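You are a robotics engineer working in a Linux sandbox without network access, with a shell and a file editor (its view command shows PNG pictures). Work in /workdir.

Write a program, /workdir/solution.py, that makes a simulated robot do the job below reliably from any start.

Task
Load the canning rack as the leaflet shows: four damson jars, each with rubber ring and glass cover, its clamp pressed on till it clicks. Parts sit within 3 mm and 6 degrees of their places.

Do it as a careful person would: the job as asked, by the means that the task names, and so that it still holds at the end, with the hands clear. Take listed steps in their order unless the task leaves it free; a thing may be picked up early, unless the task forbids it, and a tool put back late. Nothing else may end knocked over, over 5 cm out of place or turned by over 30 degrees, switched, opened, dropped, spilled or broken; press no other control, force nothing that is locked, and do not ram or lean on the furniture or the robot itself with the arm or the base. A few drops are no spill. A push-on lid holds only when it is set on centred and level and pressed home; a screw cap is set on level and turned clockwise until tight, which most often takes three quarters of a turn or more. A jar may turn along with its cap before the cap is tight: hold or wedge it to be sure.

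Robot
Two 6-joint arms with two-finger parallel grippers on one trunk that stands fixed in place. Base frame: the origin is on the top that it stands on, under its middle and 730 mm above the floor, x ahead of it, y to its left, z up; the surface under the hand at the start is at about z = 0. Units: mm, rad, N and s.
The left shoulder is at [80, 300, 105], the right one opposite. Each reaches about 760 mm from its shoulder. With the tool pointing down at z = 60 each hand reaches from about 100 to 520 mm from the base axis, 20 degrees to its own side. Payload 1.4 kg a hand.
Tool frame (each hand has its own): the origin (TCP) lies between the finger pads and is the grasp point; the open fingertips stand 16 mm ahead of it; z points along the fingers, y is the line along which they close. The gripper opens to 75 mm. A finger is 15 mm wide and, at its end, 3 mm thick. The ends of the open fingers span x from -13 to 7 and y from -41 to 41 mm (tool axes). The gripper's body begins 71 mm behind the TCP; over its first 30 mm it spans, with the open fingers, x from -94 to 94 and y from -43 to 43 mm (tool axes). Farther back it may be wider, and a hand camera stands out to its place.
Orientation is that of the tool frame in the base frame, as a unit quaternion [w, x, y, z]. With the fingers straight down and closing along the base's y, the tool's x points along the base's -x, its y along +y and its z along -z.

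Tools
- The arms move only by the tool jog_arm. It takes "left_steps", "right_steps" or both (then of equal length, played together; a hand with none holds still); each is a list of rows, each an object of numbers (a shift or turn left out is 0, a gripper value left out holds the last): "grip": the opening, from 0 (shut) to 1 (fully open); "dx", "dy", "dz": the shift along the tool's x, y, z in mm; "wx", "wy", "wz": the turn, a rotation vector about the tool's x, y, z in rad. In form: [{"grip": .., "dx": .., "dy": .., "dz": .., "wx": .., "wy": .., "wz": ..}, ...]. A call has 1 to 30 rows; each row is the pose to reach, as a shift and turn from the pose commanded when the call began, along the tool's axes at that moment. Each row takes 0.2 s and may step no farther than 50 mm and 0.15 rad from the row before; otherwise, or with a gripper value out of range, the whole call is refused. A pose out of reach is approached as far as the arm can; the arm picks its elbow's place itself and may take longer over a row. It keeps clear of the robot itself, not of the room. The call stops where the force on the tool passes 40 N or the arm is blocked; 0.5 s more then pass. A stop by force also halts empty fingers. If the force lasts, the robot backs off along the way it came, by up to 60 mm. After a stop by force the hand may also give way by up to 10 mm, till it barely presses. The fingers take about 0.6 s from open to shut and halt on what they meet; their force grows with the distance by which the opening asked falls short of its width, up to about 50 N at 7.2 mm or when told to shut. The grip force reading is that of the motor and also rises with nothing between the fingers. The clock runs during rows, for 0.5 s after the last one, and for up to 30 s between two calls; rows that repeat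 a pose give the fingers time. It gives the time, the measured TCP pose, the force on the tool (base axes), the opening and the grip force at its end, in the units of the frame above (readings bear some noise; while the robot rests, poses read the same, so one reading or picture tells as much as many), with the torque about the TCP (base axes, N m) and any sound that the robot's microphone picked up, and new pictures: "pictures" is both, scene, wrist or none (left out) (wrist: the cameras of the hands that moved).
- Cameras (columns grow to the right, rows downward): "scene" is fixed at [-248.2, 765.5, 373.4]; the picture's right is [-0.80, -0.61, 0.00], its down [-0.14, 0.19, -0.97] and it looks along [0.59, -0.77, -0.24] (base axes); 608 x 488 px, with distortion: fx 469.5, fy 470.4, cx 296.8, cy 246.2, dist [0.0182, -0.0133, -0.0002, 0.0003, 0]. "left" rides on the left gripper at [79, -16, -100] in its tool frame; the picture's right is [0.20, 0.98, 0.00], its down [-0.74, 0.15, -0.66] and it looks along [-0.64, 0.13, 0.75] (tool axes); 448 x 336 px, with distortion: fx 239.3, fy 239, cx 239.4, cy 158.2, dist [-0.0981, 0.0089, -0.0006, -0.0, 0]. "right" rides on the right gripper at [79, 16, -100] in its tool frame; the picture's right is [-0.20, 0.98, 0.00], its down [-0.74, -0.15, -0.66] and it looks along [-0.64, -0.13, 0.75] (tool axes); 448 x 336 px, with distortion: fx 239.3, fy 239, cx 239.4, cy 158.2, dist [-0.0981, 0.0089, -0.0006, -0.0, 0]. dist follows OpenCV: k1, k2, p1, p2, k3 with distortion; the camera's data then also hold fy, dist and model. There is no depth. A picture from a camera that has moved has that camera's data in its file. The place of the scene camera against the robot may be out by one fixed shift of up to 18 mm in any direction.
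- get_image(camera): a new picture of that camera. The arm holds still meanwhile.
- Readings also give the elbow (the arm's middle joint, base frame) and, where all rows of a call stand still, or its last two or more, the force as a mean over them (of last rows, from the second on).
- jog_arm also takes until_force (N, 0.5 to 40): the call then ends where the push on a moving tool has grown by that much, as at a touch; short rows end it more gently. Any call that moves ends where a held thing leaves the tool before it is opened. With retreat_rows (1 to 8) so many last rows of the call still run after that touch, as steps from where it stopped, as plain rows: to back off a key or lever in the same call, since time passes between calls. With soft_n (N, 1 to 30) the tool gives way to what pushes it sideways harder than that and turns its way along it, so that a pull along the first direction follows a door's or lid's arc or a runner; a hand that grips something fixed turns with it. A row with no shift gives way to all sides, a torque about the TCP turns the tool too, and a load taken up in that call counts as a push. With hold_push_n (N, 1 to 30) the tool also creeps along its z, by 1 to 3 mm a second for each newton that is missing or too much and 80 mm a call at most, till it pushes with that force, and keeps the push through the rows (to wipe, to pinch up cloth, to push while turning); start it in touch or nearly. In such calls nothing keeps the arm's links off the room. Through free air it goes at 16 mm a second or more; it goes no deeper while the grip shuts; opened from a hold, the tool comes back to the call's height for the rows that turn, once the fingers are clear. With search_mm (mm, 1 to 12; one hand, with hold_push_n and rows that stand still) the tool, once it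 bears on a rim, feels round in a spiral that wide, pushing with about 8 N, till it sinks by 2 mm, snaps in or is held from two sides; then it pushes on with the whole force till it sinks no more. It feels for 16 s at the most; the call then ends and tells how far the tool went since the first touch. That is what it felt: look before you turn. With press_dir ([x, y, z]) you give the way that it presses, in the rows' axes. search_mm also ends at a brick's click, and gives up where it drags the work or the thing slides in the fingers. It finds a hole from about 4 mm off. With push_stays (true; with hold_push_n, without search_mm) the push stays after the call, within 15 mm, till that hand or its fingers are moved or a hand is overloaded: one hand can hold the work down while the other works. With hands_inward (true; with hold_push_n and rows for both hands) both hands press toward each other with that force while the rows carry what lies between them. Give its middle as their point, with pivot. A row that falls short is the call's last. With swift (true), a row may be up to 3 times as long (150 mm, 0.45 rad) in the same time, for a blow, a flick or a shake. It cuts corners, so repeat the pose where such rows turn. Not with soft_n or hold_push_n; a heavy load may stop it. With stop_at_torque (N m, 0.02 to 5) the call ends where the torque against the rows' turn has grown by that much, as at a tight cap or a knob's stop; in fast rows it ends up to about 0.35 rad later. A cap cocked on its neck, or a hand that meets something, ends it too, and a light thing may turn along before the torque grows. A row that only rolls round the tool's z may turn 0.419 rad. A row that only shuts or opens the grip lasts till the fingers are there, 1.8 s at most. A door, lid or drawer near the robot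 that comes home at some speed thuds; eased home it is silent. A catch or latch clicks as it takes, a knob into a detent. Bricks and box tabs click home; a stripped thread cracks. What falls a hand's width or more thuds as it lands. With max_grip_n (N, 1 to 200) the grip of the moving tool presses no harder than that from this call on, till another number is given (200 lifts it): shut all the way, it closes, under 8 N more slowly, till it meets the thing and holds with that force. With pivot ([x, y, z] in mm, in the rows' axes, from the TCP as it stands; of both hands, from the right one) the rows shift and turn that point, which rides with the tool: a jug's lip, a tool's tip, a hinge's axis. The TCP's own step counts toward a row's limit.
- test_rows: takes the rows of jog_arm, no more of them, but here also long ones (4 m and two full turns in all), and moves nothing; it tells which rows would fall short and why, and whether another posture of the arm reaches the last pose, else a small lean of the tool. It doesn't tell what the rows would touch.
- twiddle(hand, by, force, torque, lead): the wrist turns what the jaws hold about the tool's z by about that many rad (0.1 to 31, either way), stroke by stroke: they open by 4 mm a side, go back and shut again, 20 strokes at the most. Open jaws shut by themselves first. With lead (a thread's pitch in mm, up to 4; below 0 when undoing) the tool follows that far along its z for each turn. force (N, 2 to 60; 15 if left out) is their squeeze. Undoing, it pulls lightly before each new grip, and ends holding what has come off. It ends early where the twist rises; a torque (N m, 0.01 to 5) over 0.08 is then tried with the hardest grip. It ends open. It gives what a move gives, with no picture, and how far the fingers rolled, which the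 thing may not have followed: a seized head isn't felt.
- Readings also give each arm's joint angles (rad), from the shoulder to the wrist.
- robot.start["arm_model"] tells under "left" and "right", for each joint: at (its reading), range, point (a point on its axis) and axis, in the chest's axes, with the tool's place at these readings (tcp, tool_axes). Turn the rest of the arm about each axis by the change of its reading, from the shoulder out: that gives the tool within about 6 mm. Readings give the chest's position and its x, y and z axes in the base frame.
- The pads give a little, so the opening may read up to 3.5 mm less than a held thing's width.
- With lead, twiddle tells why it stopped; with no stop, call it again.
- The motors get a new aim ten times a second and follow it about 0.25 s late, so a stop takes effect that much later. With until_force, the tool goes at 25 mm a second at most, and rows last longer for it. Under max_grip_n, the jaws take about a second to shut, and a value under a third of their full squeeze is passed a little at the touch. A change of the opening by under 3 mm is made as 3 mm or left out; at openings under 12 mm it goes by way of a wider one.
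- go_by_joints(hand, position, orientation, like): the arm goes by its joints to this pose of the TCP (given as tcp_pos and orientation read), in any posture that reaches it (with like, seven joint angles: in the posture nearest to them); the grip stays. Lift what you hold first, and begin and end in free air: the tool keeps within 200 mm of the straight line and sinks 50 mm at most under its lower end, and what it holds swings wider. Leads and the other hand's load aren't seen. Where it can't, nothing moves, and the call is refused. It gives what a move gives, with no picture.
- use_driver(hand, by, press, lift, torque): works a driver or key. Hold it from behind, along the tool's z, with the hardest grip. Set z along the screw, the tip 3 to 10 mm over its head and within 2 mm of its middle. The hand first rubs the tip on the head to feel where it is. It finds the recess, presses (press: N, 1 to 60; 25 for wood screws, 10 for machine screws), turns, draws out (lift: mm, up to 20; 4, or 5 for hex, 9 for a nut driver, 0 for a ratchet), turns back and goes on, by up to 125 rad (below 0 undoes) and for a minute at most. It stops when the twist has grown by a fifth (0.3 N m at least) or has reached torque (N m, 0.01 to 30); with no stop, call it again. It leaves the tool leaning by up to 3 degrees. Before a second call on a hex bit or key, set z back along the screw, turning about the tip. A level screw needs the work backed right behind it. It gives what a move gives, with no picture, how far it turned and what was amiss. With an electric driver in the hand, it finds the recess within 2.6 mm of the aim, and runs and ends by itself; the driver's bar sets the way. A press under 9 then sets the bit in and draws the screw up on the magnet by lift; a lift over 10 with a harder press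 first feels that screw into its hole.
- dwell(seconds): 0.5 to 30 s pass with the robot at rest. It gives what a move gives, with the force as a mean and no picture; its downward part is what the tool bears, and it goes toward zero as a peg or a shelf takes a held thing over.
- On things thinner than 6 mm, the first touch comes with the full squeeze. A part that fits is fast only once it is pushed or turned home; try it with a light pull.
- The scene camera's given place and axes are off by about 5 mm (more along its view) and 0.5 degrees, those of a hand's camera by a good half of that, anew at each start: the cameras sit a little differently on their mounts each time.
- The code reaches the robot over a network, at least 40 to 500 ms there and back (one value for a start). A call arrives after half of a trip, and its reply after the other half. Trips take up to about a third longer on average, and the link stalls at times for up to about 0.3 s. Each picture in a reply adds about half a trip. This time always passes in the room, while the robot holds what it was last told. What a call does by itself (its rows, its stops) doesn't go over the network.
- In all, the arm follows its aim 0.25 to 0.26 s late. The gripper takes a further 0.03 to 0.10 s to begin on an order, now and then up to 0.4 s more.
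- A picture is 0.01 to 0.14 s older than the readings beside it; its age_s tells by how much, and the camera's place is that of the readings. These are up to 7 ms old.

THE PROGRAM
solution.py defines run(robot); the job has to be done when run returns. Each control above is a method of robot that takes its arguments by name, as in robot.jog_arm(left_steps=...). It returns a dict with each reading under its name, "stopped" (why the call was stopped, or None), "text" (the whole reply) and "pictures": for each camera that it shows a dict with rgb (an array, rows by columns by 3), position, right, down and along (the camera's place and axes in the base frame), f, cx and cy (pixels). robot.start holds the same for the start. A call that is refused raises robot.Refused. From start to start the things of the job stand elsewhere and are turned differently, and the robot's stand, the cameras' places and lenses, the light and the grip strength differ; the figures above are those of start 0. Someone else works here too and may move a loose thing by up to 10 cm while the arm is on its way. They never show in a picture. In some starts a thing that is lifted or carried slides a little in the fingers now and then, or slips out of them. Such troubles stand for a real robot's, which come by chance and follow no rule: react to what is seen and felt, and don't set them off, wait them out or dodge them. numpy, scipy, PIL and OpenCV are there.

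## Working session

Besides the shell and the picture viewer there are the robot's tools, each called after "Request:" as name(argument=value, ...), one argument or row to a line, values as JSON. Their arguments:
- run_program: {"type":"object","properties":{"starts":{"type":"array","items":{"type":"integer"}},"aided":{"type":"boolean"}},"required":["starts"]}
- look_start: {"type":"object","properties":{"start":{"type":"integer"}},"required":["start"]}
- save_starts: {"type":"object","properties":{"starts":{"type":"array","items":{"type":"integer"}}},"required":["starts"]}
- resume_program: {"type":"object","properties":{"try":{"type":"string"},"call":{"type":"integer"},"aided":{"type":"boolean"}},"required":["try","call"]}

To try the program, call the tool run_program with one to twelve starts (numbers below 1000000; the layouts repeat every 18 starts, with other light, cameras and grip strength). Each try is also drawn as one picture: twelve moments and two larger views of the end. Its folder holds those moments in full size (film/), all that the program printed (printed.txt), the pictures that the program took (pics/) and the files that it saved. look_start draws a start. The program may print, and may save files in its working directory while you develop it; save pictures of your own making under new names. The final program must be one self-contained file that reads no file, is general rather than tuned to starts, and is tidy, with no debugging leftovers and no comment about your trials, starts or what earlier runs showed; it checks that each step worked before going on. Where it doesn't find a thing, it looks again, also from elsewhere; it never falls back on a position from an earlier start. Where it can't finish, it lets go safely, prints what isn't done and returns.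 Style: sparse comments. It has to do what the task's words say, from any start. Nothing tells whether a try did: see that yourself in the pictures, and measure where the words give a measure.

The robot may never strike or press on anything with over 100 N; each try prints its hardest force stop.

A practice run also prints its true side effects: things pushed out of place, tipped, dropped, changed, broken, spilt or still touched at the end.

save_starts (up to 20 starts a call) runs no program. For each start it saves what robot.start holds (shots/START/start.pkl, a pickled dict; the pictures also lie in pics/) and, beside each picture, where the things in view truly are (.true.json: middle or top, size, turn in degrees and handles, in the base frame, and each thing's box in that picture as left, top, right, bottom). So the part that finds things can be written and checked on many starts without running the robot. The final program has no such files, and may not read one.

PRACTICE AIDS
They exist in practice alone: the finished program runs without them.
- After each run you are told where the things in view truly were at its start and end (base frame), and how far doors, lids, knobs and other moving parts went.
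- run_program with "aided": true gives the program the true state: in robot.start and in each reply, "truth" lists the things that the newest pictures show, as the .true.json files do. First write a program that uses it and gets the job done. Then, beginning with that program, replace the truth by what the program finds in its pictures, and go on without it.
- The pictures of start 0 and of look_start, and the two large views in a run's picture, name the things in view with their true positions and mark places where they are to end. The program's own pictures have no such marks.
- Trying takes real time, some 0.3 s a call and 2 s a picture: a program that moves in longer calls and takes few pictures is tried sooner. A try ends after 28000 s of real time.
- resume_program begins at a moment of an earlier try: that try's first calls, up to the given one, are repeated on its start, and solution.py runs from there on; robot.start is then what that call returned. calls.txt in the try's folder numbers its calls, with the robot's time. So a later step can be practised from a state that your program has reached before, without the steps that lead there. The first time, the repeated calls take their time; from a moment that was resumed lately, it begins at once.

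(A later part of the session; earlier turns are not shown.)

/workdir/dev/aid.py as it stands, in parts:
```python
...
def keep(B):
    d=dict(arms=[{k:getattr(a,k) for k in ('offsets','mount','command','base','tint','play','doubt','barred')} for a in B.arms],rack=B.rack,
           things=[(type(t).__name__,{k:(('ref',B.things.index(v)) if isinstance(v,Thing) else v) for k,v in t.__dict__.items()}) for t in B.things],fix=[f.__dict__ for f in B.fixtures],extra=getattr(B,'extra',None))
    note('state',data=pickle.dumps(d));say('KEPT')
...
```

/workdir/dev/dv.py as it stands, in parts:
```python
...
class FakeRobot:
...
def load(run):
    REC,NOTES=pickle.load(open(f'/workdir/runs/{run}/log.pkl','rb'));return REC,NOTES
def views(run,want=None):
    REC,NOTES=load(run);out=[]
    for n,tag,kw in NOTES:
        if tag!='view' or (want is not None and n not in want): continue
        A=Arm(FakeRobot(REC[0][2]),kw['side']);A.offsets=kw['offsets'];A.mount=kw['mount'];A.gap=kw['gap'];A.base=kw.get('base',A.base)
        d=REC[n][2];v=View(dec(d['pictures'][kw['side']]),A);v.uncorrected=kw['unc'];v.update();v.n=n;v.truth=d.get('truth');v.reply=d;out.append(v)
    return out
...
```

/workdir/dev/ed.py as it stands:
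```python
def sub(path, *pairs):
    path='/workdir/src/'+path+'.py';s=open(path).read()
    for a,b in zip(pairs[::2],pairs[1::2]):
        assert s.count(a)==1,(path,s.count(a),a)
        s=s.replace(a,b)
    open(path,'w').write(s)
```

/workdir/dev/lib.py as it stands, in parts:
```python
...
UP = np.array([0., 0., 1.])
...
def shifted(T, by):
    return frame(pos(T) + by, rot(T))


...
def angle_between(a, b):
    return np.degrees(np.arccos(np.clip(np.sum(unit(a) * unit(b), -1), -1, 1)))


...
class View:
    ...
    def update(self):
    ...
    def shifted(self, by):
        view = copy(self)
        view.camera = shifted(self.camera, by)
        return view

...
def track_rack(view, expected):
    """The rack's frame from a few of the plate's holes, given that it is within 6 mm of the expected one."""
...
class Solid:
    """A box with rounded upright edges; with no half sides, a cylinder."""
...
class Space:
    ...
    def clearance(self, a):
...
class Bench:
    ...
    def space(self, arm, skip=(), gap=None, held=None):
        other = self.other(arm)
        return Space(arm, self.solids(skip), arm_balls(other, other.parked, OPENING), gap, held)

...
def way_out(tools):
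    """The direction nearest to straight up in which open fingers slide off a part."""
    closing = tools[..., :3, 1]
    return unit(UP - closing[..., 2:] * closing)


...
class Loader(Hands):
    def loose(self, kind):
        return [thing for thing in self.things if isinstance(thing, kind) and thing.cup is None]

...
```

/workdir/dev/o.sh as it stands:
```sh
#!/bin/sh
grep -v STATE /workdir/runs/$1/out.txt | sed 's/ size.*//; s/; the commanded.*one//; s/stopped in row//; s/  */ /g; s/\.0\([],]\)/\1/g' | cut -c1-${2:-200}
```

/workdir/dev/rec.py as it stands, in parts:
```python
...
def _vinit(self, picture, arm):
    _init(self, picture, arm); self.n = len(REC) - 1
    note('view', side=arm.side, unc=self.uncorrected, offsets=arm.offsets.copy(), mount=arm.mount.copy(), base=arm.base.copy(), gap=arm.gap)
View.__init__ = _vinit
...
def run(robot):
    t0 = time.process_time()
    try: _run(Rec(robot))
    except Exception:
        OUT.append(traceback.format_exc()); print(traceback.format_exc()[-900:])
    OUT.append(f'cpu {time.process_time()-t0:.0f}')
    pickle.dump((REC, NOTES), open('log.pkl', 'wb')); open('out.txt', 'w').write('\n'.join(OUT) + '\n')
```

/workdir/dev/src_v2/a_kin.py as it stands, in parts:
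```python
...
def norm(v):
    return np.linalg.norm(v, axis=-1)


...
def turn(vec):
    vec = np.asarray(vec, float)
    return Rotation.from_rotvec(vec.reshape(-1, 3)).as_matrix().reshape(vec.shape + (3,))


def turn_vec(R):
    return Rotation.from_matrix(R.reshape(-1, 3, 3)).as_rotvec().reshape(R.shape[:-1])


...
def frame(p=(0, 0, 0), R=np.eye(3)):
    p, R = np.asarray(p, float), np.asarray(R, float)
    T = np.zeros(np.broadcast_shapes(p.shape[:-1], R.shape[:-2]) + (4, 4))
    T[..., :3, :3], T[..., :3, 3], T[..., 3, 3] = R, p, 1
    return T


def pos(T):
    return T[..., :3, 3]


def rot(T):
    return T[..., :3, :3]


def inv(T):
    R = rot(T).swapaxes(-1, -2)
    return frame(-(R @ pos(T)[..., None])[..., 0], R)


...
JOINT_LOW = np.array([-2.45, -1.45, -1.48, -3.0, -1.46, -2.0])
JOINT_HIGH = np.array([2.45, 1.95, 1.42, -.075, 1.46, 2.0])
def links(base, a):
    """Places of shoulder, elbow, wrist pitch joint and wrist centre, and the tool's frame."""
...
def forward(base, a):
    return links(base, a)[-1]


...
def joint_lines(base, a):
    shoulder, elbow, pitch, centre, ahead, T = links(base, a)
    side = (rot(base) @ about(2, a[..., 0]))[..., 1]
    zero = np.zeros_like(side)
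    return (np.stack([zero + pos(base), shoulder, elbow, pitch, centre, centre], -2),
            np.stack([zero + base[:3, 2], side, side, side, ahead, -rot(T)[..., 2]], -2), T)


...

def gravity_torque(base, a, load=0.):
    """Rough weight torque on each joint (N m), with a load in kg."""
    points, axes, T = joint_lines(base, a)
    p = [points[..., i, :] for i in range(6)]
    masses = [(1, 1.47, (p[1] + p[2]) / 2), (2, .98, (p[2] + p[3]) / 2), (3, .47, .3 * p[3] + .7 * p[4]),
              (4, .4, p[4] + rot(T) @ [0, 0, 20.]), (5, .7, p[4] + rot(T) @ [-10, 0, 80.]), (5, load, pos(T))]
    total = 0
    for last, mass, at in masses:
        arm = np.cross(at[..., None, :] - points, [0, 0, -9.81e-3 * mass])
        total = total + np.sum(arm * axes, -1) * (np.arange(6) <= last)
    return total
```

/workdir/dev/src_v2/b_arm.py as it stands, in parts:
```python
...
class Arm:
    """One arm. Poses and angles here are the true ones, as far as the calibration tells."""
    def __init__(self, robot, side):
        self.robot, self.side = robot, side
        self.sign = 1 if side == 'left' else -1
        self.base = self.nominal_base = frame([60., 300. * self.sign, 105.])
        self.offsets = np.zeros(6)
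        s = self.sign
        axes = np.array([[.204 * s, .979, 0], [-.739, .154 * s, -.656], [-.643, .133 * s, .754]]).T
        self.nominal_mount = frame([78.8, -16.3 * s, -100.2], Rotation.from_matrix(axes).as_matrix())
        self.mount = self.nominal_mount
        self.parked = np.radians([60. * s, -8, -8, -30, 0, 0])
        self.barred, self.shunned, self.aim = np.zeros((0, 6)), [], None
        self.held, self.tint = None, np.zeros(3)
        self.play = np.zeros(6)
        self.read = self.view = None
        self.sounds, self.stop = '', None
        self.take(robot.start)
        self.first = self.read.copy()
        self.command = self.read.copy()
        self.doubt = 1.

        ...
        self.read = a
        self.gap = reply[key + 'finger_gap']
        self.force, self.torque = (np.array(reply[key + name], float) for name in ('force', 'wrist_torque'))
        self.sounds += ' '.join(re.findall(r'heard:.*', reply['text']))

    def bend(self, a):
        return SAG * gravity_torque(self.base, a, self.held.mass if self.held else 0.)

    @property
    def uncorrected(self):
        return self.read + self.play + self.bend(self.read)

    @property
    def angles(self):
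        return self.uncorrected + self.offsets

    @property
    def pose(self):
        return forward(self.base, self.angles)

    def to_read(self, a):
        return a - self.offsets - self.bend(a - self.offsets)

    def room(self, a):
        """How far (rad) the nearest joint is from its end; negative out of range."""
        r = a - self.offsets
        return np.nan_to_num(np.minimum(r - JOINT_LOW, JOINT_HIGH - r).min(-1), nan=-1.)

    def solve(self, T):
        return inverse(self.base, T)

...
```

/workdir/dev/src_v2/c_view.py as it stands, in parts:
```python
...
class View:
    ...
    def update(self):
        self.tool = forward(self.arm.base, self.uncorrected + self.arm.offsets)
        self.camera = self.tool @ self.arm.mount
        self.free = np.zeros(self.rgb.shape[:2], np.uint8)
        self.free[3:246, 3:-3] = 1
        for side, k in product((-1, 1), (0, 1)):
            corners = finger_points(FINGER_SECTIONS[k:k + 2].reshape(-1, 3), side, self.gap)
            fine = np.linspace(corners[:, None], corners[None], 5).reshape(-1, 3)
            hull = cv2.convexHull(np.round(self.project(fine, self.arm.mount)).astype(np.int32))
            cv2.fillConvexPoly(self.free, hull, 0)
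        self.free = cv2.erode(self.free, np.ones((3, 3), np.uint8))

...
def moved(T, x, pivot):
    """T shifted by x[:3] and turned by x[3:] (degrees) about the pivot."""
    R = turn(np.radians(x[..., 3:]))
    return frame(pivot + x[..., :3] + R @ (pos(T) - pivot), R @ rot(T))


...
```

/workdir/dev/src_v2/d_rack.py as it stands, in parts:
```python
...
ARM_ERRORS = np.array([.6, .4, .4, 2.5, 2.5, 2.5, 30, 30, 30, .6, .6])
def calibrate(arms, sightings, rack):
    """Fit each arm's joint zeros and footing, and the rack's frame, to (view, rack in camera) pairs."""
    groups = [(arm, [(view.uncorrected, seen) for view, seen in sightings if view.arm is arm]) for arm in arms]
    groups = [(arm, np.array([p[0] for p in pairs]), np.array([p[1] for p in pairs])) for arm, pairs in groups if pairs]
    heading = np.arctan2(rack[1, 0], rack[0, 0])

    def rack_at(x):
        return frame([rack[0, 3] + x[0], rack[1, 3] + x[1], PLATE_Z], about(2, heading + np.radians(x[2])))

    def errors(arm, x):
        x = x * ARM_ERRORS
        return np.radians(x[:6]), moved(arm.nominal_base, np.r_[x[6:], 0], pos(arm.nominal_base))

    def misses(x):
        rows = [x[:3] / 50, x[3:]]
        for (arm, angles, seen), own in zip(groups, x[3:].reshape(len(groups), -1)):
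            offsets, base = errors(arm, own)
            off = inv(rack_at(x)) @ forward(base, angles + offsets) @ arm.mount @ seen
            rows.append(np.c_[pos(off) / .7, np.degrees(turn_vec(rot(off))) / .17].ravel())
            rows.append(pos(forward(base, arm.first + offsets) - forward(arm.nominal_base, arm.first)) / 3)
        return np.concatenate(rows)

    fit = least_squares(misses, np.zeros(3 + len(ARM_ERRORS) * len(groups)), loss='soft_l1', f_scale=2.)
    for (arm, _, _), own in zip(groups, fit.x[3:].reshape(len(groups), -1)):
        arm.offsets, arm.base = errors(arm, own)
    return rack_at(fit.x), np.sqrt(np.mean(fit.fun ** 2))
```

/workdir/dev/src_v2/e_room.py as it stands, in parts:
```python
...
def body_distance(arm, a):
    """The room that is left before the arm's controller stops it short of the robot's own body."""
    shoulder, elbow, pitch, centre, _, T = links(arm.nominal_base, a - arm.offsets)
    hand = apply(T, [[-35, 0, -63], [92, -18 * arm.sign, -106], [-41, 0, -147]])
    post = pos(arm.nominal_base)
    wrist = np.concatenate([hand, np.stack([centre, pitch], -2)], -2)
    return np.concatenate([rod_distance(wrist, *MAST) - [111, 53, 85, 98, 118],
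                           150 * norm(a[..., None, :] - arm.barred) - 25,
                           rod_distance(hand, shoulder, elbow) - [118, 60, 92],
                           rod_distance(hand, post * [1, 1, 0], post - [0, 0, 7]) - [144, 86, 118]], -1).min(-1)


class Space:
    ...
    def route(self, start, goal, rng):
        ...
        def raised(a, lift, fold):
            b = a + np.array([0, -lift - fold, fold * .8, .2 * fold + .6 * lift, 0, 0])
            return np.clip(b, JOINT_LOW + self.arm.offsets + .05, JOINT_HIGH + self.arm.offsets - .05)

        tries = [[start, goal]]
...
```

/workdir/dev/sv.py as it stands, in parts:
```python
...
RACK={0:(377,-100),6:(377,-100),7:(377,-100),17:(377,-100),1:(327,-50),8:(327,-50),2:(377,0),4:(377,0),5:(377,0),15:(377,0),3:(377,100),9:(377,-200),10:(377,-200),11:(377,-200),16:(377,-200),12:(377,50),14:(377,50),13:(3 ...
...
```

```bash
cd /workdir && cat dev/ed.py dev/sv.py && python3 - <<'E'
import sys;sys.path.insert(0,'dev')
from ed import sub
sub('a_kin.py','''def gravity_torque(''','''def shifting(base, a, shift):
    """The turns of the joints, within a limit, that shift the tool a little without turning it."""
    points, axes, T = joint_lines(base, np.nan_to_num(a))
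    J = np.concatenate([np.cross(axes, pos(T)[..., None, :] - points) / 1000, axes], -1)
    d = np.linalg.solve(J @ J.swapaxes(-1, -2) + 1e-4 * np.eye(6), J[..., :3] @ shift[:, None] / 1000)[..., 0]
    return d / np.maximum(1, np.abs(d).max(-1, keepdims=True) / .15)


def gravity_torque(''')
sub('b_arm.py','''        self.offsets = np.zeros(6)
''','''        self.offsets, self.shift = np.zeros(6), np.zeros(3)
''','''    @property
    def angles(self):
        return self.uncorrected + self.offsets
''','''    def error(self, reading):
        return self.offsets + shifting(self.base, reading, self.shift)

    @property
    def angles(self):
        return self.uncorrected + self.error(self.uncorrected)
''','''    def to_read(self, a):
        return a - self.offsets - self.bend(a - self.offsets)

    def room(self, a):
        """How far (rad) the nearest joint is from its end; negative out of range."""
        r = a - self.offsets
        return np.nan_to_num(np.minimum(r - JOINT_LOW, JOINT_HIGH - r).min(-1), nan=-1.)
''','''    def reading(self, a, rounds=1):
        r = a - self.error(a - self.offsets)
        for _ in range(rounds - 1):
            r = .3 * r + .7 * (a - self.error(r))
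        return r

    def to_read(self, a):
        r = self.reading(a, 8)
        return r - self.bend(r)

    def room(self, a):
        """How far (rad) the nearest joint is from its end; negative out of range."""
        room, there = np.full(a.shape[:-1], -1.), ~np.isnan(a).any(-1)
        r = self.reading(a[there])
        room[there] = np.minimum(r - JOINT_LOW, JOINT_HIGH - r).min(-1)
        return room
''')
sub('c_view.py','self.uncorrected + self.arm.offsets)','self.uncorrected + self.arm.error(self.uncorrected))')
sub('e_room.py','links(arm.nominal_base, a - arm.offsets)','links(arm.nominal_base, arm.reading(a))',
 '''            return np.clip(b, JOINT_LOW + self.arm.offsets + .05, JOINT_HIGH + self.arm.offsets - .05)
''','''            r = self.arm.reading(b)
            return b + np.clip(r, JOINT_LOW + .05, JOINT_HIGH - .05) - r
''')
sub('d_rack.py','''    def errors(arm, x):
        x = x * ARM_ERRORS
        return np.radians(x[:6]), moved(arm.nominal_base, np.r_[x[6:], 0], pos(arm.nominal_base))

    def misses(x):
        rows = [x[:3] / 50, x[3:]]
        for (arm, angles, seen), own in zip(groups, x[3:].reshape(len(groups), -1)):
            offsets, base = errors(arm, own)
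            off = inv(rack_at(x)) @ forward(base, angles + offsets) @ arm.mount @ seen
            rows.append(np.c_[pos(off) / .7, np.degrees(turn_vec(rot(off))) / .17].ravel())
            rows.append(pos(forward(base, arm.first + offsets) - forward(arm.nominal_base, arm.first)) / 3)
        return np.concatenate(rows)

    fit = least_squares(misses, np.zeros(3 + len(ARM_ERRORS) * len(groups)), loss='soft_l1', f_scale=2.)
    for (arm, _, _), own in zip(groups, fit.x[3:].reshape(len(groups), -1)):
        arm.offsets, arm.base = errors(arm, own)
    return rack_at(fit.x), np.sqrt(np.mean(fit.fun ** 2))''','''    def misses(x):
        rows = [x[:3] / 50, x[3:]]
        for (arm, readings, seen), own in zip(groups, x[3:].reshape(len(groups), -1) * ARM_ERRORS):
            arm.offsets, arm.shift = np.radians(own[:6]), own[6:9]
            arm.base = arm.nominal_base @ frame(R=turn(np.radians(np.r_[own[9:], 0])))
            off = inv(rack_at(x)) @ forward(arm.base, readings + arm.error(readings)) @ arm.mount @ seen
            rows.append(np.c_[pos(off) / .7, np.degrees(turn_vec(rot(off))) / .17].ravel())
            first = forward(arm.base, arm.first + arm.error(arm.first))
            rows.append(pos(first - forward(arm.nominal_base, arm.first)) / 3)
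        return np.concatenate(rows)

    x = least_squares(misses, np.zeros(3 + len(ARM_ERRORS) * len(groups)), loss='soft_l1', f_scale=2.).x
    return rack_at(x), np.sqrt(np.mean(misses(x) ** 2))''','"""Fit each arm\'s joint zeros and footing,','"""Fit each arm\'s errors,')
E
sed -i "s/('offsets','mount','command','base','tint'/('offsets','shift','mount','command','base','tint'/" dev/aid.py
sed -i "s/offsets=arm.offsets.copy(),/offsets=arm.offsets.copy(), shift=arm.shift.copy(),/" dev/rec.py
sed -i "s/A.offsets=kw\['offsets'\];/A.offsets=kw['offsets'];A.shift=kw.get('shift',np.zeros(3));/" dev/dv.py
dev/build.sh; ls dev/cal_*; cat > dev/p30.py <<'E'
import sys,glob;sys.path.insert(0,'/workdir/dev')
from sv import *
# calibrate from the first 7 sightings of each arm / from all of the survey; test on all
for f in sorted(glob.glob('/workdir/dev/cal_*.pkl')):
    D,rack,first,arms=pickle.load(open(f,'rb'));run=f.split('cal_')[1][:-4];true=frame(np.r_[RACK[int(f.split('start')[1][:-4])%18],18.])
    R,N=load(run);out=[]
    nk=[n for n,t,k in N if t=='state'][0]
    for lim in (7,99):
        A=[Arm(FakeRobot(R[0][2]),s) for s in('left','right')];S=[]
        for side in (0,1):
            A[side].mount=np.eye(4)
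            for d in [d for d in D if d[1]==side and d[0]<=nk][:lim]: S.append((types.SimpleNamespace(arm=A[side],uncorrected=d[2]),d[3]))
        rk,e=calibrate(A,S,rack)
        o=f'n{len(S)} rack {(pos(rk)-pos(true))[:2].round(1)} '
        for side in (0,1):
            U=np.array([d[2] for d in D if d[1]==side]);Sn=np.array([d[3] for d in D if d[1]==side])
            off=inv(rk)@forward(A[side].base,U+A[side].error(U))@Sn;e=norm(pos(off))
            back=np.abs(A[side].reading(U+A[side].error(U),8)-U).max()
            o+=f' {e.mean():.1f}/{e.max():.0f}'+(f' c{norm(A[side].shift):.0f} b{back:.4f}' if lim>7 else '')
        out.append(o)
    print(run[-7:],' | '.join(out))
E
python3 dev/p30.py
```

```text
def sub(path, *pairs):
    path='/workdir/src/'+path+'.py';s=open(path).read()
    for a,b in zip(pairs[::2],pairs[1::2]):
        assert s.count(a)==1,(path,s.count(a),a)
        s=s.replace(a,b)
    open(path,'w').write(s)
import sys;sys.path.insert(0,'/workdir/dev')
from dv import *
KN={'damson jar':Jar,'rubber sealing ring':Ring,'glass jar cover':Cover,'spring clamp':Clamp}
RACK={0:(377,-100),6:(377,-100),7:(377,-100),17:(377,-100),1:(327,-50),8:(327,-50),2:(377,0),4:(377,0),5:(377,0),15:(377,0),3:(377,100),9:(377,-200),10:(377,-200),11:(377,-200),16:(377,-200),12:(377,50),14:(377,50),13:(377,-50)}
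def survey(run):
    REC,N=load(run);s=[kw for n,t,kw in N if t=='survey'][0];V=views(run,set(s['views']))
    T={}
    for _,_,d in REC:
        for t in d.get('truth') or []:
            if t['name'] in KN: T[t['name'],tuple(t['centre'])]=t
    off=np.r_[pos(s['rack'])[:2]-RACK[int(run.split('start')[1])%18],0]
    for t in T.values(): t['c']=np.array(t['centre'])+off
    return V,s['rack'],list(T.values()),[kw for n,t,kw in N if t=='close']
if __name__=='__main__':
    V,rack,T,_=survey(sys.argv[1])
    X,Y=np.meshgrid(np.arange(700,20,-1.),np.arange(rack[1,3]+620,rack[1,3]-620,-1.),indexing='ij');P=np.stack([X,Y,X*0+20],-1)
    S=[];cnt=0
    for v in V:
        uv=v.project(P);ok=v.open_at(uv)&(norm(P-pos(v.camera))<420);im=sample(v.rgb,uv).astype(np.float16);im[~ok]=np.nan;S.append(im[::2,::2]);cnt=cnt+ok
    M=np.nan_to_num(np.nanmedian(np.array(S).astype(np.float32),0)).astype(np.uint8)
    save('a.png',[big(M,1.3),big(cv2.applyColorMap((cnt[::2,::2]*20).clip(0,255).astype(np.uint8),2)[...,::-1],1.3)],2)
    save('b.png',[big(v.rgb,.5) for v in V],8)
dev/cal_030_start13.pkl
dev/cal_030_start2.pkl
dev/cal_031_start0.pkl
dev/cal_031_start1.pkl
dev/cal_031_start3.pkl
dev/cal_031_start4.pkl
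dev/cal_031_start5.pkl
dev/cal_031_start7.pklTraceback (most recent call last):
  File "<stdin>", line 3, in <module>
  File "/workdir/dev/ed.py", line 2, in sub
    path='/workdir/src/'+path+'.py';s=open(path).read()
                                      ~~~~^^^^^^
FileNotFoundError: [Errno 2] No such file or directory: '/workdir/src/a_kin.py.py'
Traceback (most recent call last):
  File "/workdir/dev/p30.py", line 17, in <module>
    off=inv(rk)@forward(A[side].base,U+A[side].error(U))@Sn;e=norm(pos(off))
                                       ^^^^^^^^^^^^^
AttributeError: 'Arm' object has no attribute 'error'
```

```bash
cd /workdir && sed -i "s|path='/workdir/src/'+path+'.py'|path='/workdir/src/'+path.replace('.py','')+'.py'|" dev/ed.py && python3 - <<'E'
import sys;sys.path.insert(0,'dev')
from ed import sub
sub('a_kin.py','''def gravity_torque(''','''def shifting(base, a, shift):
    """The turns of the joints, within a limit, that shift the tool a little without turning it."""
    points, axes, T = joint_lines(base, np.nan_to_num(a))
    J = np.concatenate([np.cross(axes, pos(T)[..., None, :] - points) / 1000, axes], -1)
    d = np.linalg.solve(J @ J.swapaxes(-1, -2) + 1e-4 * np.eye(6), J[..., :3] @ shift[:, None] / 1000)[..., 0]
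    return d / np.maximum(1, np.abs(d).max(-1, keepdims=True) / .15)


def gravity_torque(''')
sub('b_arm.py','''        self.offsets = np.zeros(6)
''','''        self.offsets, self.shift = np.zeros(6), np.zeros(3)
''','''    @property
    def angles(self):
        return self.uncorrected + self.offsets
''','''    def error(self, reading):
        return self.offsets + shifting(self.base, reading, self.shift)

    @property
    def angles(self):
        return self.uncorrected + self.error(self.uncorrected)
''','''    def to_read(self, a):
        return a - self.offsets - self.bend(a - self.offsets)

    def room(self, a):
        """How far (rad) the nearest joint is from its end; negative out of range."""
        r = a - self.offsets
        return np.nan_to_num(np.minimum(r - JOINT_LOW, JOINT_HIGH - r).min(-1), nan=-1.)
''','''    def reading(self, a, rounds=1):
        r = a - self.error(a - self.offsets)
        for _ in range(rounds - 1):
            r = .3 * r + .7 * (a - self.error(r))
        return r

    def to_read(self, a):
        r = self.reading(a, 8)
        return r - self.bend(r)

    def room(self, a):
        """How far (rad) the nearest joint is from its end; negative out of range."""
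        room, there = np.full(a.shape[:-1], -1.), ~np.isnan(a).any(-1)
        r = self.reading(a[there])
        room[there] = np.minimum(r - JOINT_LOW, JOINT_HIGH - r).min(-1)
        return room
''')
sub('c_view.py','self.uncorrected + self.arm.offsets)','self.uncorrected + self.arm.error(self.uncorrected))')
sub('e_room.py','links(arm.nominal_base, a - arm.offsets)','links(arm.nominal_base, arm.reading(a))',
 '''            return np.clip(b, JOINT_LOW + self.arm.offsets + .05, JOINT_HIGH + self.arm.offsets - .05)
''','''            r = self.arm.reading(b)
            return b + np.clip(r, JOINT_LOW + .05, JOINT_HIGH - .05) - r
''')
sub('d_rack.py','''    def errors(arm, x):
        x = x * ARM_ERRORS
        return np.radians(x[:6]), moved(arm.nominal_base, np.r_[x[6:], 0], pos(arm.nominal_base))

    def misses(x):
        rows = [x[:3] / 50, x[3:]]
        for (arm, angles, seen), own in zip(groups, x[3:].reshape(len(groups), -1)):
            offsets, base = errors(arm, own)
            off = inv(rack_at(x)) @ forward(base, angles + offsets) @ arm.mount @ seen
            rows.append(np.c_[pos(off) / .7, np.degrees(turn_vec(rot(off))) / .17].ravel())
            rows.append(pos(forward(base, arm.first + offsets) - forward(arm.nominal_base, arm.first)) / 3)
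        return np.concatenate(rows)

    fit = least_squares(misses, np.zeros(3 + len(ARM_ERRORS) * len(groups)), loss='soft_l1', f_scale=2.)
    for (arm, _, _), own in zip(groups, fit.x[3:].reshape(len(groups), -1)):
        arm.offsets, arm.base = errors(arm, own)
    return rack_at(fit.x), np.sqrt(np.mean(fit.fun ** 2))''','''    def misses(x):
        rows = [x[:3] / 50, x[3:]]
        for (arm, readings, seen), own in zip(groups, x[3:].reshape(len(groups), -1) * ARM_ERRORS):
            arm.offsets, arm.shift = np.radians(own[:6]), own[6:9]
            arm.base = arm.nominal_base @ frame(R=turn(np.radians(np.r_[own[9:], 0])))
            off = inv(rack_at(x)) @ forward(arm.base, readings + arm.error(readings)) @ arm.mount @ seen
            rows.append(np.c_[pos(off) / .7, np.degrees(turn_vec(rot(off))) / .17].ravel())
            first = forward(arm.base, arm.first + arm.error(arm.first))
            rows.append(pos(first - forward(arm.nominal_base, arm.first)) / 3)
        return np.concatenate(rows)

    x = least_squares(misses, np.zeros(3 + len(ARM_ERRORS) * len(groups)), loss='soft_l1', f_scale=2.).x
    return rack_at(x), np.sqrt(np.mean(misses(x) ** 2))''','"""Fit each arm\'s joint zeros and footing,','"""Fit each arm\'s errors,')
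E
dev/build.sh; python3 dev/p30.py
```

```text
start13 n14 rack [ 1.7 -0.1]  0.9/2 1.2/3 | n24 rack [ 0.8 -0.2]  0.7/2 c9 b0.0000 1.2/2 c4 b0.0000
_start2 n14 rack [1.7 0. ]  1.3/4 1.2/3 | n26 rack [1.6 0.1]  0.9/2 c9 b0.0000 1.2/2 c4 b0.0000
_start0 n14 rack [ 2. -0.]  1.4/3 1.2/7 | n31 rack [ 0.2 -0.4]  1.2/3 c16 b0.0001 1.1/7 c3 b0.0000
_start1 n14 rack [1.1 0.9]  1.1/5 1.0/5 | n22 rack [1.  0.5]  1.0/5 c3 b0.0000 0.9/5 c12 b0.0000
_start3 n14 rack [-3.4  6.4]  1.7/4 1.3/3 | n22 rack [-3.6  4.6]  1.6/4 c9 b0.0000 1.2/3 c18 b0.0000
_start4 n14 rack [ 0.5 -0.4]  1.0/2 1.2/7 | n21 rack [ 1.  -0.5]  0.9/2 c10 b0.0000 1.2/7 c25 b0.0000
_start5 n14 rack [0.6 0.6]  1.8/5 0.9/2 | n21 rack [0.6 1. ]  1.9/5 c30 b0.0001 0.9/2 c2 b0.0000
_start7 n14 rack [-0.5  0.2]  1.1/3 1.2/7 | n23 rack [-1.2 -0.5]  1.0/3 c9 b0.0000 1.1/7 c4 b0.0000
```

```bash
cd /workdir && cat > dev/p31.py <<'E'
import sys,glob;sys.path.insert(0,'/workdir/dev')
from sv import *
def recal(run):
    D,rack,first,arms=pickle.load(open(f'/workdir/dev/cal_{run}.pkl','rb'));R,N=load(run)
    A=[Arm(FakeRobot(R[0][2]),s) for s in('left','right')];S=[]
    for side in (0,1):
        A[side].mount=np.eye(4)
        for d in [d for d in D if d[1]==side][:7]: S.append((types.SimpleNamespace(arm=A[side],uncorrected=d[2]),d[3]))
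    rk,e=calibrate(A,S,rack)
    for side in (0,1): A[side].mount=arms[side]['mount']
    return A,rk,R,N
if __name__=='__main__':
  for run in sys.argv[1:]:
    A,rk,R,N=recal(run);fits={k['n']:k for n,t,k in N if t=='fit'};E=[];none=0
    for v in views(run,set(fits)):
        v.arm=A[v.arm.side=='right'];v.update()
        if norm((pos(fits[v.n]['T'])-pos(rk))[:2])>90: continue
        T=track_rack(v,rk)
        if T is None: none+=1;continue
        E.append(norm((pos(T)-pos(rk))[:2]))
    print(run,len(E),'none',none,np.percentile(E,[50,90,100]).round(1))
E
python3 dev/p31.py 031_start0 031_start3 031_start5 031_start4; dev/o.sh 031_start3 150 | sed -n '1,400p' | grep -vE '^\[[0-9]+\] (entry|down|KEPT|found)' | awk -F'[][]' '$2>330 && $2<660' | cut -c1-150
```

```text
031_start0 66 none 1 [0.9 2.1 3. ]
031_start3 67 none 2 [1.1 2.3 3.7]
031_start5 81 none 7 [1.  1.9 3.3]
031_start4 66 none 2 [0.8 1.3 3.3]
[338] --- jar [ 300.81 -299.42 42.2 ] right hold 17 lean 38.0 stop None
[341] locate jar 0.53 moved [ 1.37 -3.58 -0.02] to [ 302.18 -268.02 40.96]
[347] shut 53.3 off [-0.1 0.63 0.34] [-0.4 -0.12 -0.47] TRUE [306, -295, 40] t88 y178.0
[352] in hand 0.77 [-0.47 -0.13 -0.18] [ 0.03 -1.53 0. ] gap 53.3 at [320.03 51.04 89.53] TRUE [325, 47, 77] t175 y-16.0
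[373] in hand 0.83 [ 0.46 -0.06 0. ] [ 0.01 -1.35 -0. ] gap 53.3 at [321.35 52.5 89.22] TRUE [325, 47, 75] t174 y-16.0
[396] in hand 0.81 [-0.05 -0.04 -0.18] [ 0.01 -0.58 0. ] gap 53.3 at [321.8 53.16 93.19] TRUE [326, 48, 80] t176 y-16.0
[406] TROUBLE Trouble('the jar did not go home')
[411] in hand 0.9 [ 0.17 0.12 -0.5 ] [-0.04 -1.69 -0. ] gap 53.3 at [ 302.85 -298.12 63.49] TRUE [306, -292, 62] t88 y179.0
[427] inspect jar 3 0.64 0.51 [ 290.01 -290.3 41.37] 88.0 TRUE [292, -295, 40] t88 y178.0
[435] inspect jar 3 0.57 0.45 [ 289.99 -290.22 41.47] 88.01 TRUE [292, -295, 40] t88 y178.0
[435] --- jar [ 289.99 -290.22 41.47] left hold 10 lean 44.99 stop None
[439] locate jar 0.55 moved [-0.96 0.78 -0.05] to [ 290.23 -324.4 40.2 ]
[453] shut 53.6 off [-1.35 0.21 -1.05] [ 0.03 -0.2 0.04] TRUE [292, -295, 40] t88 y178.0
[458] in hand 0.59 [1.69 0.01 0.85] [-0.01 -0.02 0. ] gap 53.6 at [319.42 52.29 88.21] TRUE [323, 45, 86] t1 y79.0
[479] check jar [ 0.91 0.32 -0.05] 0.7 0.54 TRUE [326, 48, 53] t0 y80.0
[488] inspect ring 3 0.76 0.55 [ 289.43 -180.98 28.26] 0.01 TRUE [292, -185, 27] t0 y-90.0
[488] unseat 6.0 right [-0. 1. 0.]
[493] locate ring 0.75 moved [-1.36 0.39 0. ] to [ 288.07 -180.59 27.01]
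[507] tipped 56.9 TRUE [292, -184, 33] t15 y-89.0
[509] shifted 56.9 [-1.54 -0.02 0.1 ] TRUE [290, -195, 32] t15 y-90.0
[519] inspect ring 3 0.79 0.35 [ 286.79 -191.38 28.78] 29.42 TRUE [290, -196, 27] t30 y-89.0
[519] TROUBLE Trouble('no way to take the ring there')
[526] inspect ring 3 0.74 0.27 [ 288.01 -191.96 28.33] 28.98 TRUE [290, -196, 27] t30 y-89.0
[535] inspect ring 3 0.85 0.38 [ 287.54 -191.88 27.74] 29.02 TRUE [290, -196, 27] t30 y-89.0
[535] TROUBLE Trouble('no way to take the ring there')
[543] inspect ring 3 0.85 0.46 [ 287.4 -190.93 26.99] 28.55 TRUE [290, -196, 27] t30 y-89.0
[550] inspect ring 3 0.81 0.39 [ 287.27 -191.52 27.94] 27.44 TRUE [290, -196, 27] t30 y-89.0
[550] TROUBLE Trouble('no way to take the ring there')
[556] inspect ring 3 0.78 0.35 [ 287.87 -190.74 28.15] 28.69 TRUE [290, -196, 27] t30 y-89.0
[564] inspect ring 3 0.81 0.64 [ 389.6 -179.24 27.6 ] 0.0 TRUE [392, -185, 27] t0 y-90.0
[564] unseat 6.15 right [-0. 1. 0.]
[566] locate ring 0.73 moved [-0.91 -1.02 -0.02] to [ 388.69 -180.26 26.34]
[576] tipped 56.9 TRUE [393, -186, 33] t15 y-89.0
[578] shifted 56.9 [-3. 0.63 0.05] TRUE [389, -195, 33] t15 y-89.0
[588] inspect ring 3 0.86 0.26 [ 386.43 -190.18 27.43] 29.58 TRUE [389, -195, 28] t31 y-86.0
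[588] TROUBLE Trouble('no way to take the ring there')
[597] inspect ring 3 0.81 0.34 [ 386.12 -190.37 28.24] 30.22 TRUE [389, -195, 28] t31 y-86.0
[607] inspect ring 3 0.79 0.36 [ 387.19 -189.06 27.33] 29.45 TRUE [389, -195, 28] t31 y-86.0
[607] TROUBLE Trouble('no way to take the ring there')
[616] inspect ring 3 0.78 0.34 [ 386.38 -190.09 28.14] 30.95 TRUE [389, -195, 28] t31 y-86.0
[624] inspect ring 3 0.9 0.45 [ 386.67 -190.48 27.37] 29.79 TRUE [389, -195, 28] t31 y-86.0
[624] TROUBLE Trouble('no way to take the ring there')
[632] inspect ring 3 0.69 0.33 [ 386.28 -190.48 26.74] 30.28 TRUE [389, -195, 28] t31 y-86.0
[640] inspect ring 3 0.77 0.5 [389.44 -84.74 27.97] 0.01 TRUE [392, -90, 27] t0 y-90.0
[640] unseat 2.73 left [1. 0. 0.]
[644] locate ring 0.61 moved [ 0.34 -2.3 0.21] to [389.78 -87.04 26.94]
[644] unseat 6.16 right [1. 0. 0.]
[648] locate ring 0.75 moved [-1.36 1.36 -0.02] to [388.42 -85.68 26.92]
[659] tipped 54.7 TRUE [392, -90, 33] t14 y-90.0
```

```bash
cd /workdir; dev/o.sh 031_start3 130 | awk -F'[][]' '$2>50 && $2<340' | grep -E 'inspect|found jar|---|TROUBLE'; echo ...; dev/o.sh 031_start3 130 | awk -F'[][]' '$2>660' | grep -E 'unseat|---|TROUBLE|check ring|inspect clamp' | head -70
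```

```text
[101] found jar 0.82 [145.92 54.1 28.75] 88.01
[101] found jar 0.59 [408.72 417.62 46.9 ] 0.01
[101] found jar 0.58 [388.23 302.02 46.47] 0.01
[101] found jar 0.49 [148.1 390.16 29.27] 88.0
[101] found jar 0.34 [175.53 58.56 33.92] 102.16
[109] inspect jar 3 0.64 0.16 [387.43 301.47 46.58] 0.0 TRUE [392, 295, 47] t0 y-81.0
[109] --- jar [387.43 301.47 46.58] left hold 1 lean 10.0 stop None
[157] inspect jar 3 0.78 0.26 [408.69 416.65 46.84] 0.01 TRUE [413, 410, 47] t0 y86.0
[157] --- jar [408.69 416.65 46.84] left hold 1 lean 10.0 stop None
[202] inspect jar 3 0.62 0.46 [136.71 388.1 29.04] 88.0 TRUE [143, 382, 28] t88 y94.0
[202] --- jar [136.71 388.1 29.04] left hold 5 lean 28.12 stop (array([327.74, 410.69, 40.98]), np.float64(88.0))
[223] --- jar [327.74 375.71 42.2 ] left hold 17 lean 38.0 stop None
[227] --- jar [322.61 377.14 42.17] left hold 17 lean 38.0 stop None
[277] inspect jar 3 0.71 0.51 [145.66 54.76 29.32] 88.0 TRUE [150, 50, 28] t88 y-86.0
[277] --- jar [145.66 54.76 29.32] right hold 6 lean 2.0 stop (array([ 325.54, -324.15, 40.98]), np.float64(88.0))
[299] --- jar [ 300.81 -299.42 42.2 ] left hold 11 lean 48.0 stop None
[300] TROUBLE Trouble('no room for the hand')
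[311] inspect jar 3 0.8 0.68 [ 299.76 -300.12 40.92] 88.01 TRUE [303, -304, 40] t88 y-140.0
[319] inspect jar 3 0.56 0.55 [ 308.46 -307.32 41.45] 88.0 TRUE [303, -304, 40] t88 y-140.0
[319] --- jar [ 308.46 -307.32 41.45] right hold 19 lean 24.76 stop (array([ 300.81, -264.44, 40.98]), np.float64(88.0))
[338] --- jar [ 300.81 -299.42 42.2 ] right hold 17 lean 38.0 stop None
...
[670] --- ring [383.85 -90.16 27.12] left hold 5 lean 23.88 stop None
[713] check ring [-0.61 -0.23 -0.24] 0.67 0.67 TRUE [429, 153, 83] t0 y-28.0
[721] unseat 2.37 left [1. 0. 0.]
[742] unseat 2.36 left [ 0. -1. 0.]
[766] --- ring [283.56 -79.55 27.14] left hold 3 lean 26.04 stop None
[810] check ring [ 0.53 -0.09 -0.24] 0.22 0.73 TRUE [430, 48, 83] t0 y50.0
[818] --- ring [ 287.4 -191.71 27.55] right hold 5 lean 23.89 stop None
[859] check ring [-3.82 -4.56 3.05] 9.27 0.71 TRUE [321, 148, 87] t11 y32.0
[879] check ring [-12.54 -0.1 1.05] 19.23 0.64 TRUE [312, 153, 85] t25 y55.0
[879] TROUBLE Trouble('the ring does not sit well')
[895] --- ring [308.81 158.33 84.69] left hold 0 lean 18.73 stop None
[899] --- ring [308.89 159.29 85.37] left hold 1 lean 22.38 stop None
[924] check ring [ 0.17 -1.55 0.67] 0.54 0.69 TRUE [325, 151, 83] t0 y157.0
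[931] --- ring [ 387.15 -190.09 29. ] right hold 5 lean 21.34 stop None
[962] check ring [ 1.2 -0.13 0.23] 1.91 0.67 TRUE [326, 48, 83] t0 y19.0
[968] --- cover [387.39 502.83 28.62] left hold 1 lean 10.0 stop None
[1006] --- cover [488.09 302.22 28.28] left hold 2 lean 20.0 stop None
[1049] --- cover [286.64 501.76 28.47] left hold 0 lean 0.0 stop None
[1087] --- cover [488.1 401.57 28.31] left hold 1 lean 10.0 stop None
[1134] inspect clamp 3 0.38 0.22 [ 514.37 -245.25 19.12] 90.0 TRUE [517, -250, 19] t90 y117.0
[1134] --- clamp [ 514.37 -245.25 19.12] right hold 14 lean 20.0 stop (array([ 300.81, -306.42, 19. ]), np.float64(90.0))
[1163] --- clamp [ 300.81 -299.42 19. ] right hold 33 lean 38.0 stop (array([283.01, 315.51, 35.5 ]), np.float64(0.0))
[1186] --- clamp [283.01 315.51 28.5 ] left hold 2 lean 12.0 stop None
[1242] inspect clamp 3 0.62 0.47 [ 201.02 -371.43 18.19] 179.61 TRUE [205, -376, 17] t180 y10.0
[1242] --- clamp [ 201.02 -371.43 18.19] right hold 20 lean 41.61 stop (array([286.51, 321.57, 19. ]), np.float64(90.0))
[1266] --- clamp [283.01 315.51 19. ] left hold 33 lean 38.0 stop (array([373.01, 315.92, 35.5 ]), np.float64(0.0))
[1287] --- clamp [373.01 315.92 28.5 ] left hold 2 lean 12.0 stop None
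[1336] inspect clamp 3 0.35 0.24 [531.88 46.87 20. ] 88.61 TRUE [535, 42, 19] t90 y146.0
[1336] TROUBLE Trouble('no way to take the clamp there')
[1343] inspect clamp 3 0.48 0.29 [532.53 47.55 17.68] 89.02 TRUE [535, 42, 19] t90 y146.0
[1350] inspect clamp 3 0.52 0.28 [530.67 48.31 19.71] 89.39 TRUE [535, 42, 19] t90 y146.0
[1350] TROUBLE Trouble('no way to take the clamp there')
[1356] inspect clamp 3 0.37 0.2 [531.09 48.19 19.47] 93.51 TRUE [535, 42, 19] t90 y146.0
[1362] inspect clamp 3 0.35 0.27 [534.44 50.78 15.17] 92.49 TRUE [535, 42, 19] t90 y146.0
[1362] TROUBLE Trouble('no way to take the clamp there')
[1368] inspect clamp 3 0.3 0.07 [531.07 47.92 20.1 ] 90.99 TRUE [535, 42, 19] t90 y146.0
[1375] inspect clamp 6 0.38 0.14 [532.22 47.62 19.29] 89.48 TRUE [535, 42, 19] t90 y146.0
[1382] inspect clamp 3 0.41 0.34 [532.05 47.4 17.97] 90.76 TRUE [535, 42, 19] t90 y146.0
[1389] inspect clamp 6 0.37 0.2 [531.41 47.9 19.07] 93.25 TRUE [535, 42, 19] t90 y146.0
[1389] TROUBLE Trouble('no way to take the clamp there')
[1396] inspect clamp 3 0.3 0.14 [531.17 49.06 20.82] 86.47 TRUE [535, 42, 19] t90 y146.0
[1402] inspect clamp 6 0.23 0.13 [532.65 48.82 20.13] 86.02 TRUE [535, 42, 19] t90 y146.0
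[1423] inspect clamp 3 0.42 0.21 [566.68 -76.38 15.16] 178.82 TRUE [570, -82, 17] t180 y112.0
[1429] inspect clamp 3 0.45 0.33 [531.68 48.08 18.32] 89.77 TRUE [535, 42, 19] t90 y146.0
[1438] inspect clamp 3 0.61 0.17 [566.46 -77.08 16.08] 177.34 TRUE [570, -82, 17] t180 y112.0
[1438] TROUBLE Trouble('no way to take the clamp there')
[1446] inspect clamp 3 0.42 0.17 [567.03 -75.55 16.34] 179.0 TRUE [570, -82, 17] t180 y112.0
[1455] inspect clamp 3 0.59 0.22 [566.96 -77.65 16.48] 179.38 TRUE [570, -82, 17] t180 y112.0
[1455] TROUBLE Trouble('no way to take the clamp there')
[1465] inspect clamp 3 0.52 0.27 [566.18 -77.47 18.38] 177.66 TRUE [570, -82, 17] t180 y112.0
[1473] inspect clamp 3 0.55 0.47 [567.02 -76.41 17.66] 179.12 TRUE [570, -82, 17] t180 y112.0
[1473] TROUBLE Trouble('no way to take the clamp there')
[1482] inspect clamp 3 0.56 0.19 [566.49 -76.71 16.62] 179.42 TRUE [570, -82, 17] t180 y112.0
[1488] inspect clamp 3 0.5 0.23 [531.44 48.45 18.59] 90.5 TRUE [535, 42, 19] t90 y146.0
[1488] TROUBLE Trouble('no way to take the clamp there')
[1494] inspect clamp 3 0.54 0.14 [532. 48.35 19.85] 88.3 TRUE [535, 42, 19] t90 y146.0
[1503] inspect clamp 3 0.37 0.26 [562.1 -74.25 27.66] 175.86 TRUE [570, -82, 17] t180 y112.0
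[1503] TROUBLE Trouble('no way to take the clamp there')
[1510] inspect clamp 3 0.26 0.26 [570.56 -75.03 16.14] 179.82 TRUE [570, -82, 17] t180 y112.0
[1517] inspect clamp 6 0.45 0.1 [567.32 -76.62 15.76] 178.42 TRUE [570, -82, 17] t180 y112.0
[1525] inspect clamp 3 0.49 0.23 [531.93 47.83 18.25] 88.74 TRUE [535, 42, 19] t90 y146.0
[1525] TROUBLE Trouble('no way to take the clamp there')
[1532] inspect clamp 3 0.57 0.0 [533.75 48.56 18.44] 88.68 TRUE [535, 42, 19] t90 y146.0
[1539] inspect clamp 3 0.57 0.22 [567.2 -76.01 15.75] 179.5 TRUE [570, -82, 17] t180 y112.0
[1539] TROUBLE Trouble('no way to take the clamp there')
[1546] inspect clamp 3 0.55 0.34 [566.02 -76.67 17.3 ] 178.61 TRUE [570, -82, 17] t180 y112.0
[1553] inspect clamp 3 0.36 0.2 [530.72 47.66 19.16] 87.18 TRUE [535, 42, 19] t90 y146.0
[1553] TROUBLE Trouble('no way to take the clamp there')
[1559] inspect clamp 3 0.33 0.33 [532.79 46.01 21.71] 92.1 TRUE [535, 42, 19] t90 y146.0
[1566] inspect clamp 6 0.4 0.0 [531.79 47.69 19.71] 88.87 TRUE [535, 42, 19] t90 y146.0
```

```bash
cd /workdir && cat > dev/st.py <<'E'
import sys;sys.path.insert(0,'/workdir/dev')
from sv import *
import lib
def state(run,n):
    R,N=load(run);d=pickle.loads([k['data'] for m,t,k in N if t=='state' and m<=n][-1])
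    B=Loader(FakeRobot(R[0][2]));B.rack=d['rack'];B.unknown_height=0.
    for a,s in zip(B.arms,d['arms']): a.__dict__.update(s)
    B.things=[getattr(lib,k)(None) for k,_ in d['things']]
    for t,(_,s) in zip(B.things,d['things']): t.__dict__.update(s)
    for s in d['fix']: f=Solid(frame(),0,1);f.__dict__.update(s);B.fixtures.append(f)
    return B
E
cat > dev/p32.py <<'E'
from st import *
B=state('031_start3',1336)
for t in B.loose(Clamp):
    print(t.middle,t.tilt,np.degrees(np.arctan2(t.T[1,0],t.T[0,0])))
    for arm in B.arms:
        tools=(t.T@t.turns[:,None]@t.holds.frames)
        for j,k in product(range(2),range(tools.shape[1])):
            T=tools[j,k]
            if T[2,2]<-.45:
                a=arm.solve(T);o=arm.solve(shifted(T,30*way_out(T)))
                if not np.isnan(a).any():
                    print(' ',arm.side,j,k,'lean',angle_between(T[:3,2],-UP).round(),'room',arm.room(a).round(2),arm.room(o).round(2),'clear',B.space(arm,[t],t.holds.gaps[k]).clearance(a).round(1),np.degrees(a).round())
E
cd dev && python3 p32.py
```

```text
[532.07  49.19  18.89] 88.50916100033196 146.5561585941038
  left 0 40 lean 36.0 room -1.02 -1.02 clear -26.3 [-26.  27.  21. -84.  -3. 174.]
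  left 0 42 lean 24.0 room -1.02 -1.02 clear -9.8 [-27.  32.   5. -61.  -2. 173.]
  left 0 44 lean 2.0 room -1.03 -1.04 clear -2.7 [-28.  56. -45. -11.   1. 174.]
  left 1 49 lean 24.0 room 0.68 0.56 clear -11.7 [-28.  49. -32. -41.  -1.  -5.]
  left 1 51 lean 36.0 room 1.11 1.01 clear -13.4 [-27.  37.  -7. -66.  -3.  -6.]
  left 1 53 lean 44.0 room 1.32 1.28 clear -15.3 [-27.  31.   6. -81.  -4.  -5.]
  right 0 13 lean 21.0 room -0.77 -0.77 clear -2.9 [  30.   51.  -28.  -42.    9. -155.]
  right 0 15 lean 37.0 room -0.8 -0.8 clear -3.9 [  28.   42.   -2.  -74.   17. -157.]
  right 0 17 lean 43.0 room -0.82 -0.82 clear -10.1 [  28.   41.    5.  -85.   19. -158.]
  right 0 19 lean 49.0 room -0.85 -0.85 clear -22.3 [  27.   41.   11.  -97.   22. -160.]
  right 0 21 lean 55.0 room -0.88 -0.88 clear -34.8 [  27.   43.   15. -109.   24. -162.]
  right 1 16 lean 37.0 room 0.79 0.67 clear -5.1 [ 32.  54. -35. -53.  15.  20.]
  right 1 18 lean 43.0 room 1.02 0.92 clear -4.5 [ 31.  48. -22. -66.  17.  19.]
  right 1 20 lean 49.0 room 1.11 1.11 clear -9.6 [ 30.  44. -11. -79.  20.  18.]
  right 1 22 lean 55.0 room 1.07 1.07 clear -19.4 [ 30.  41.  -3. -91.  22.  16.]
```

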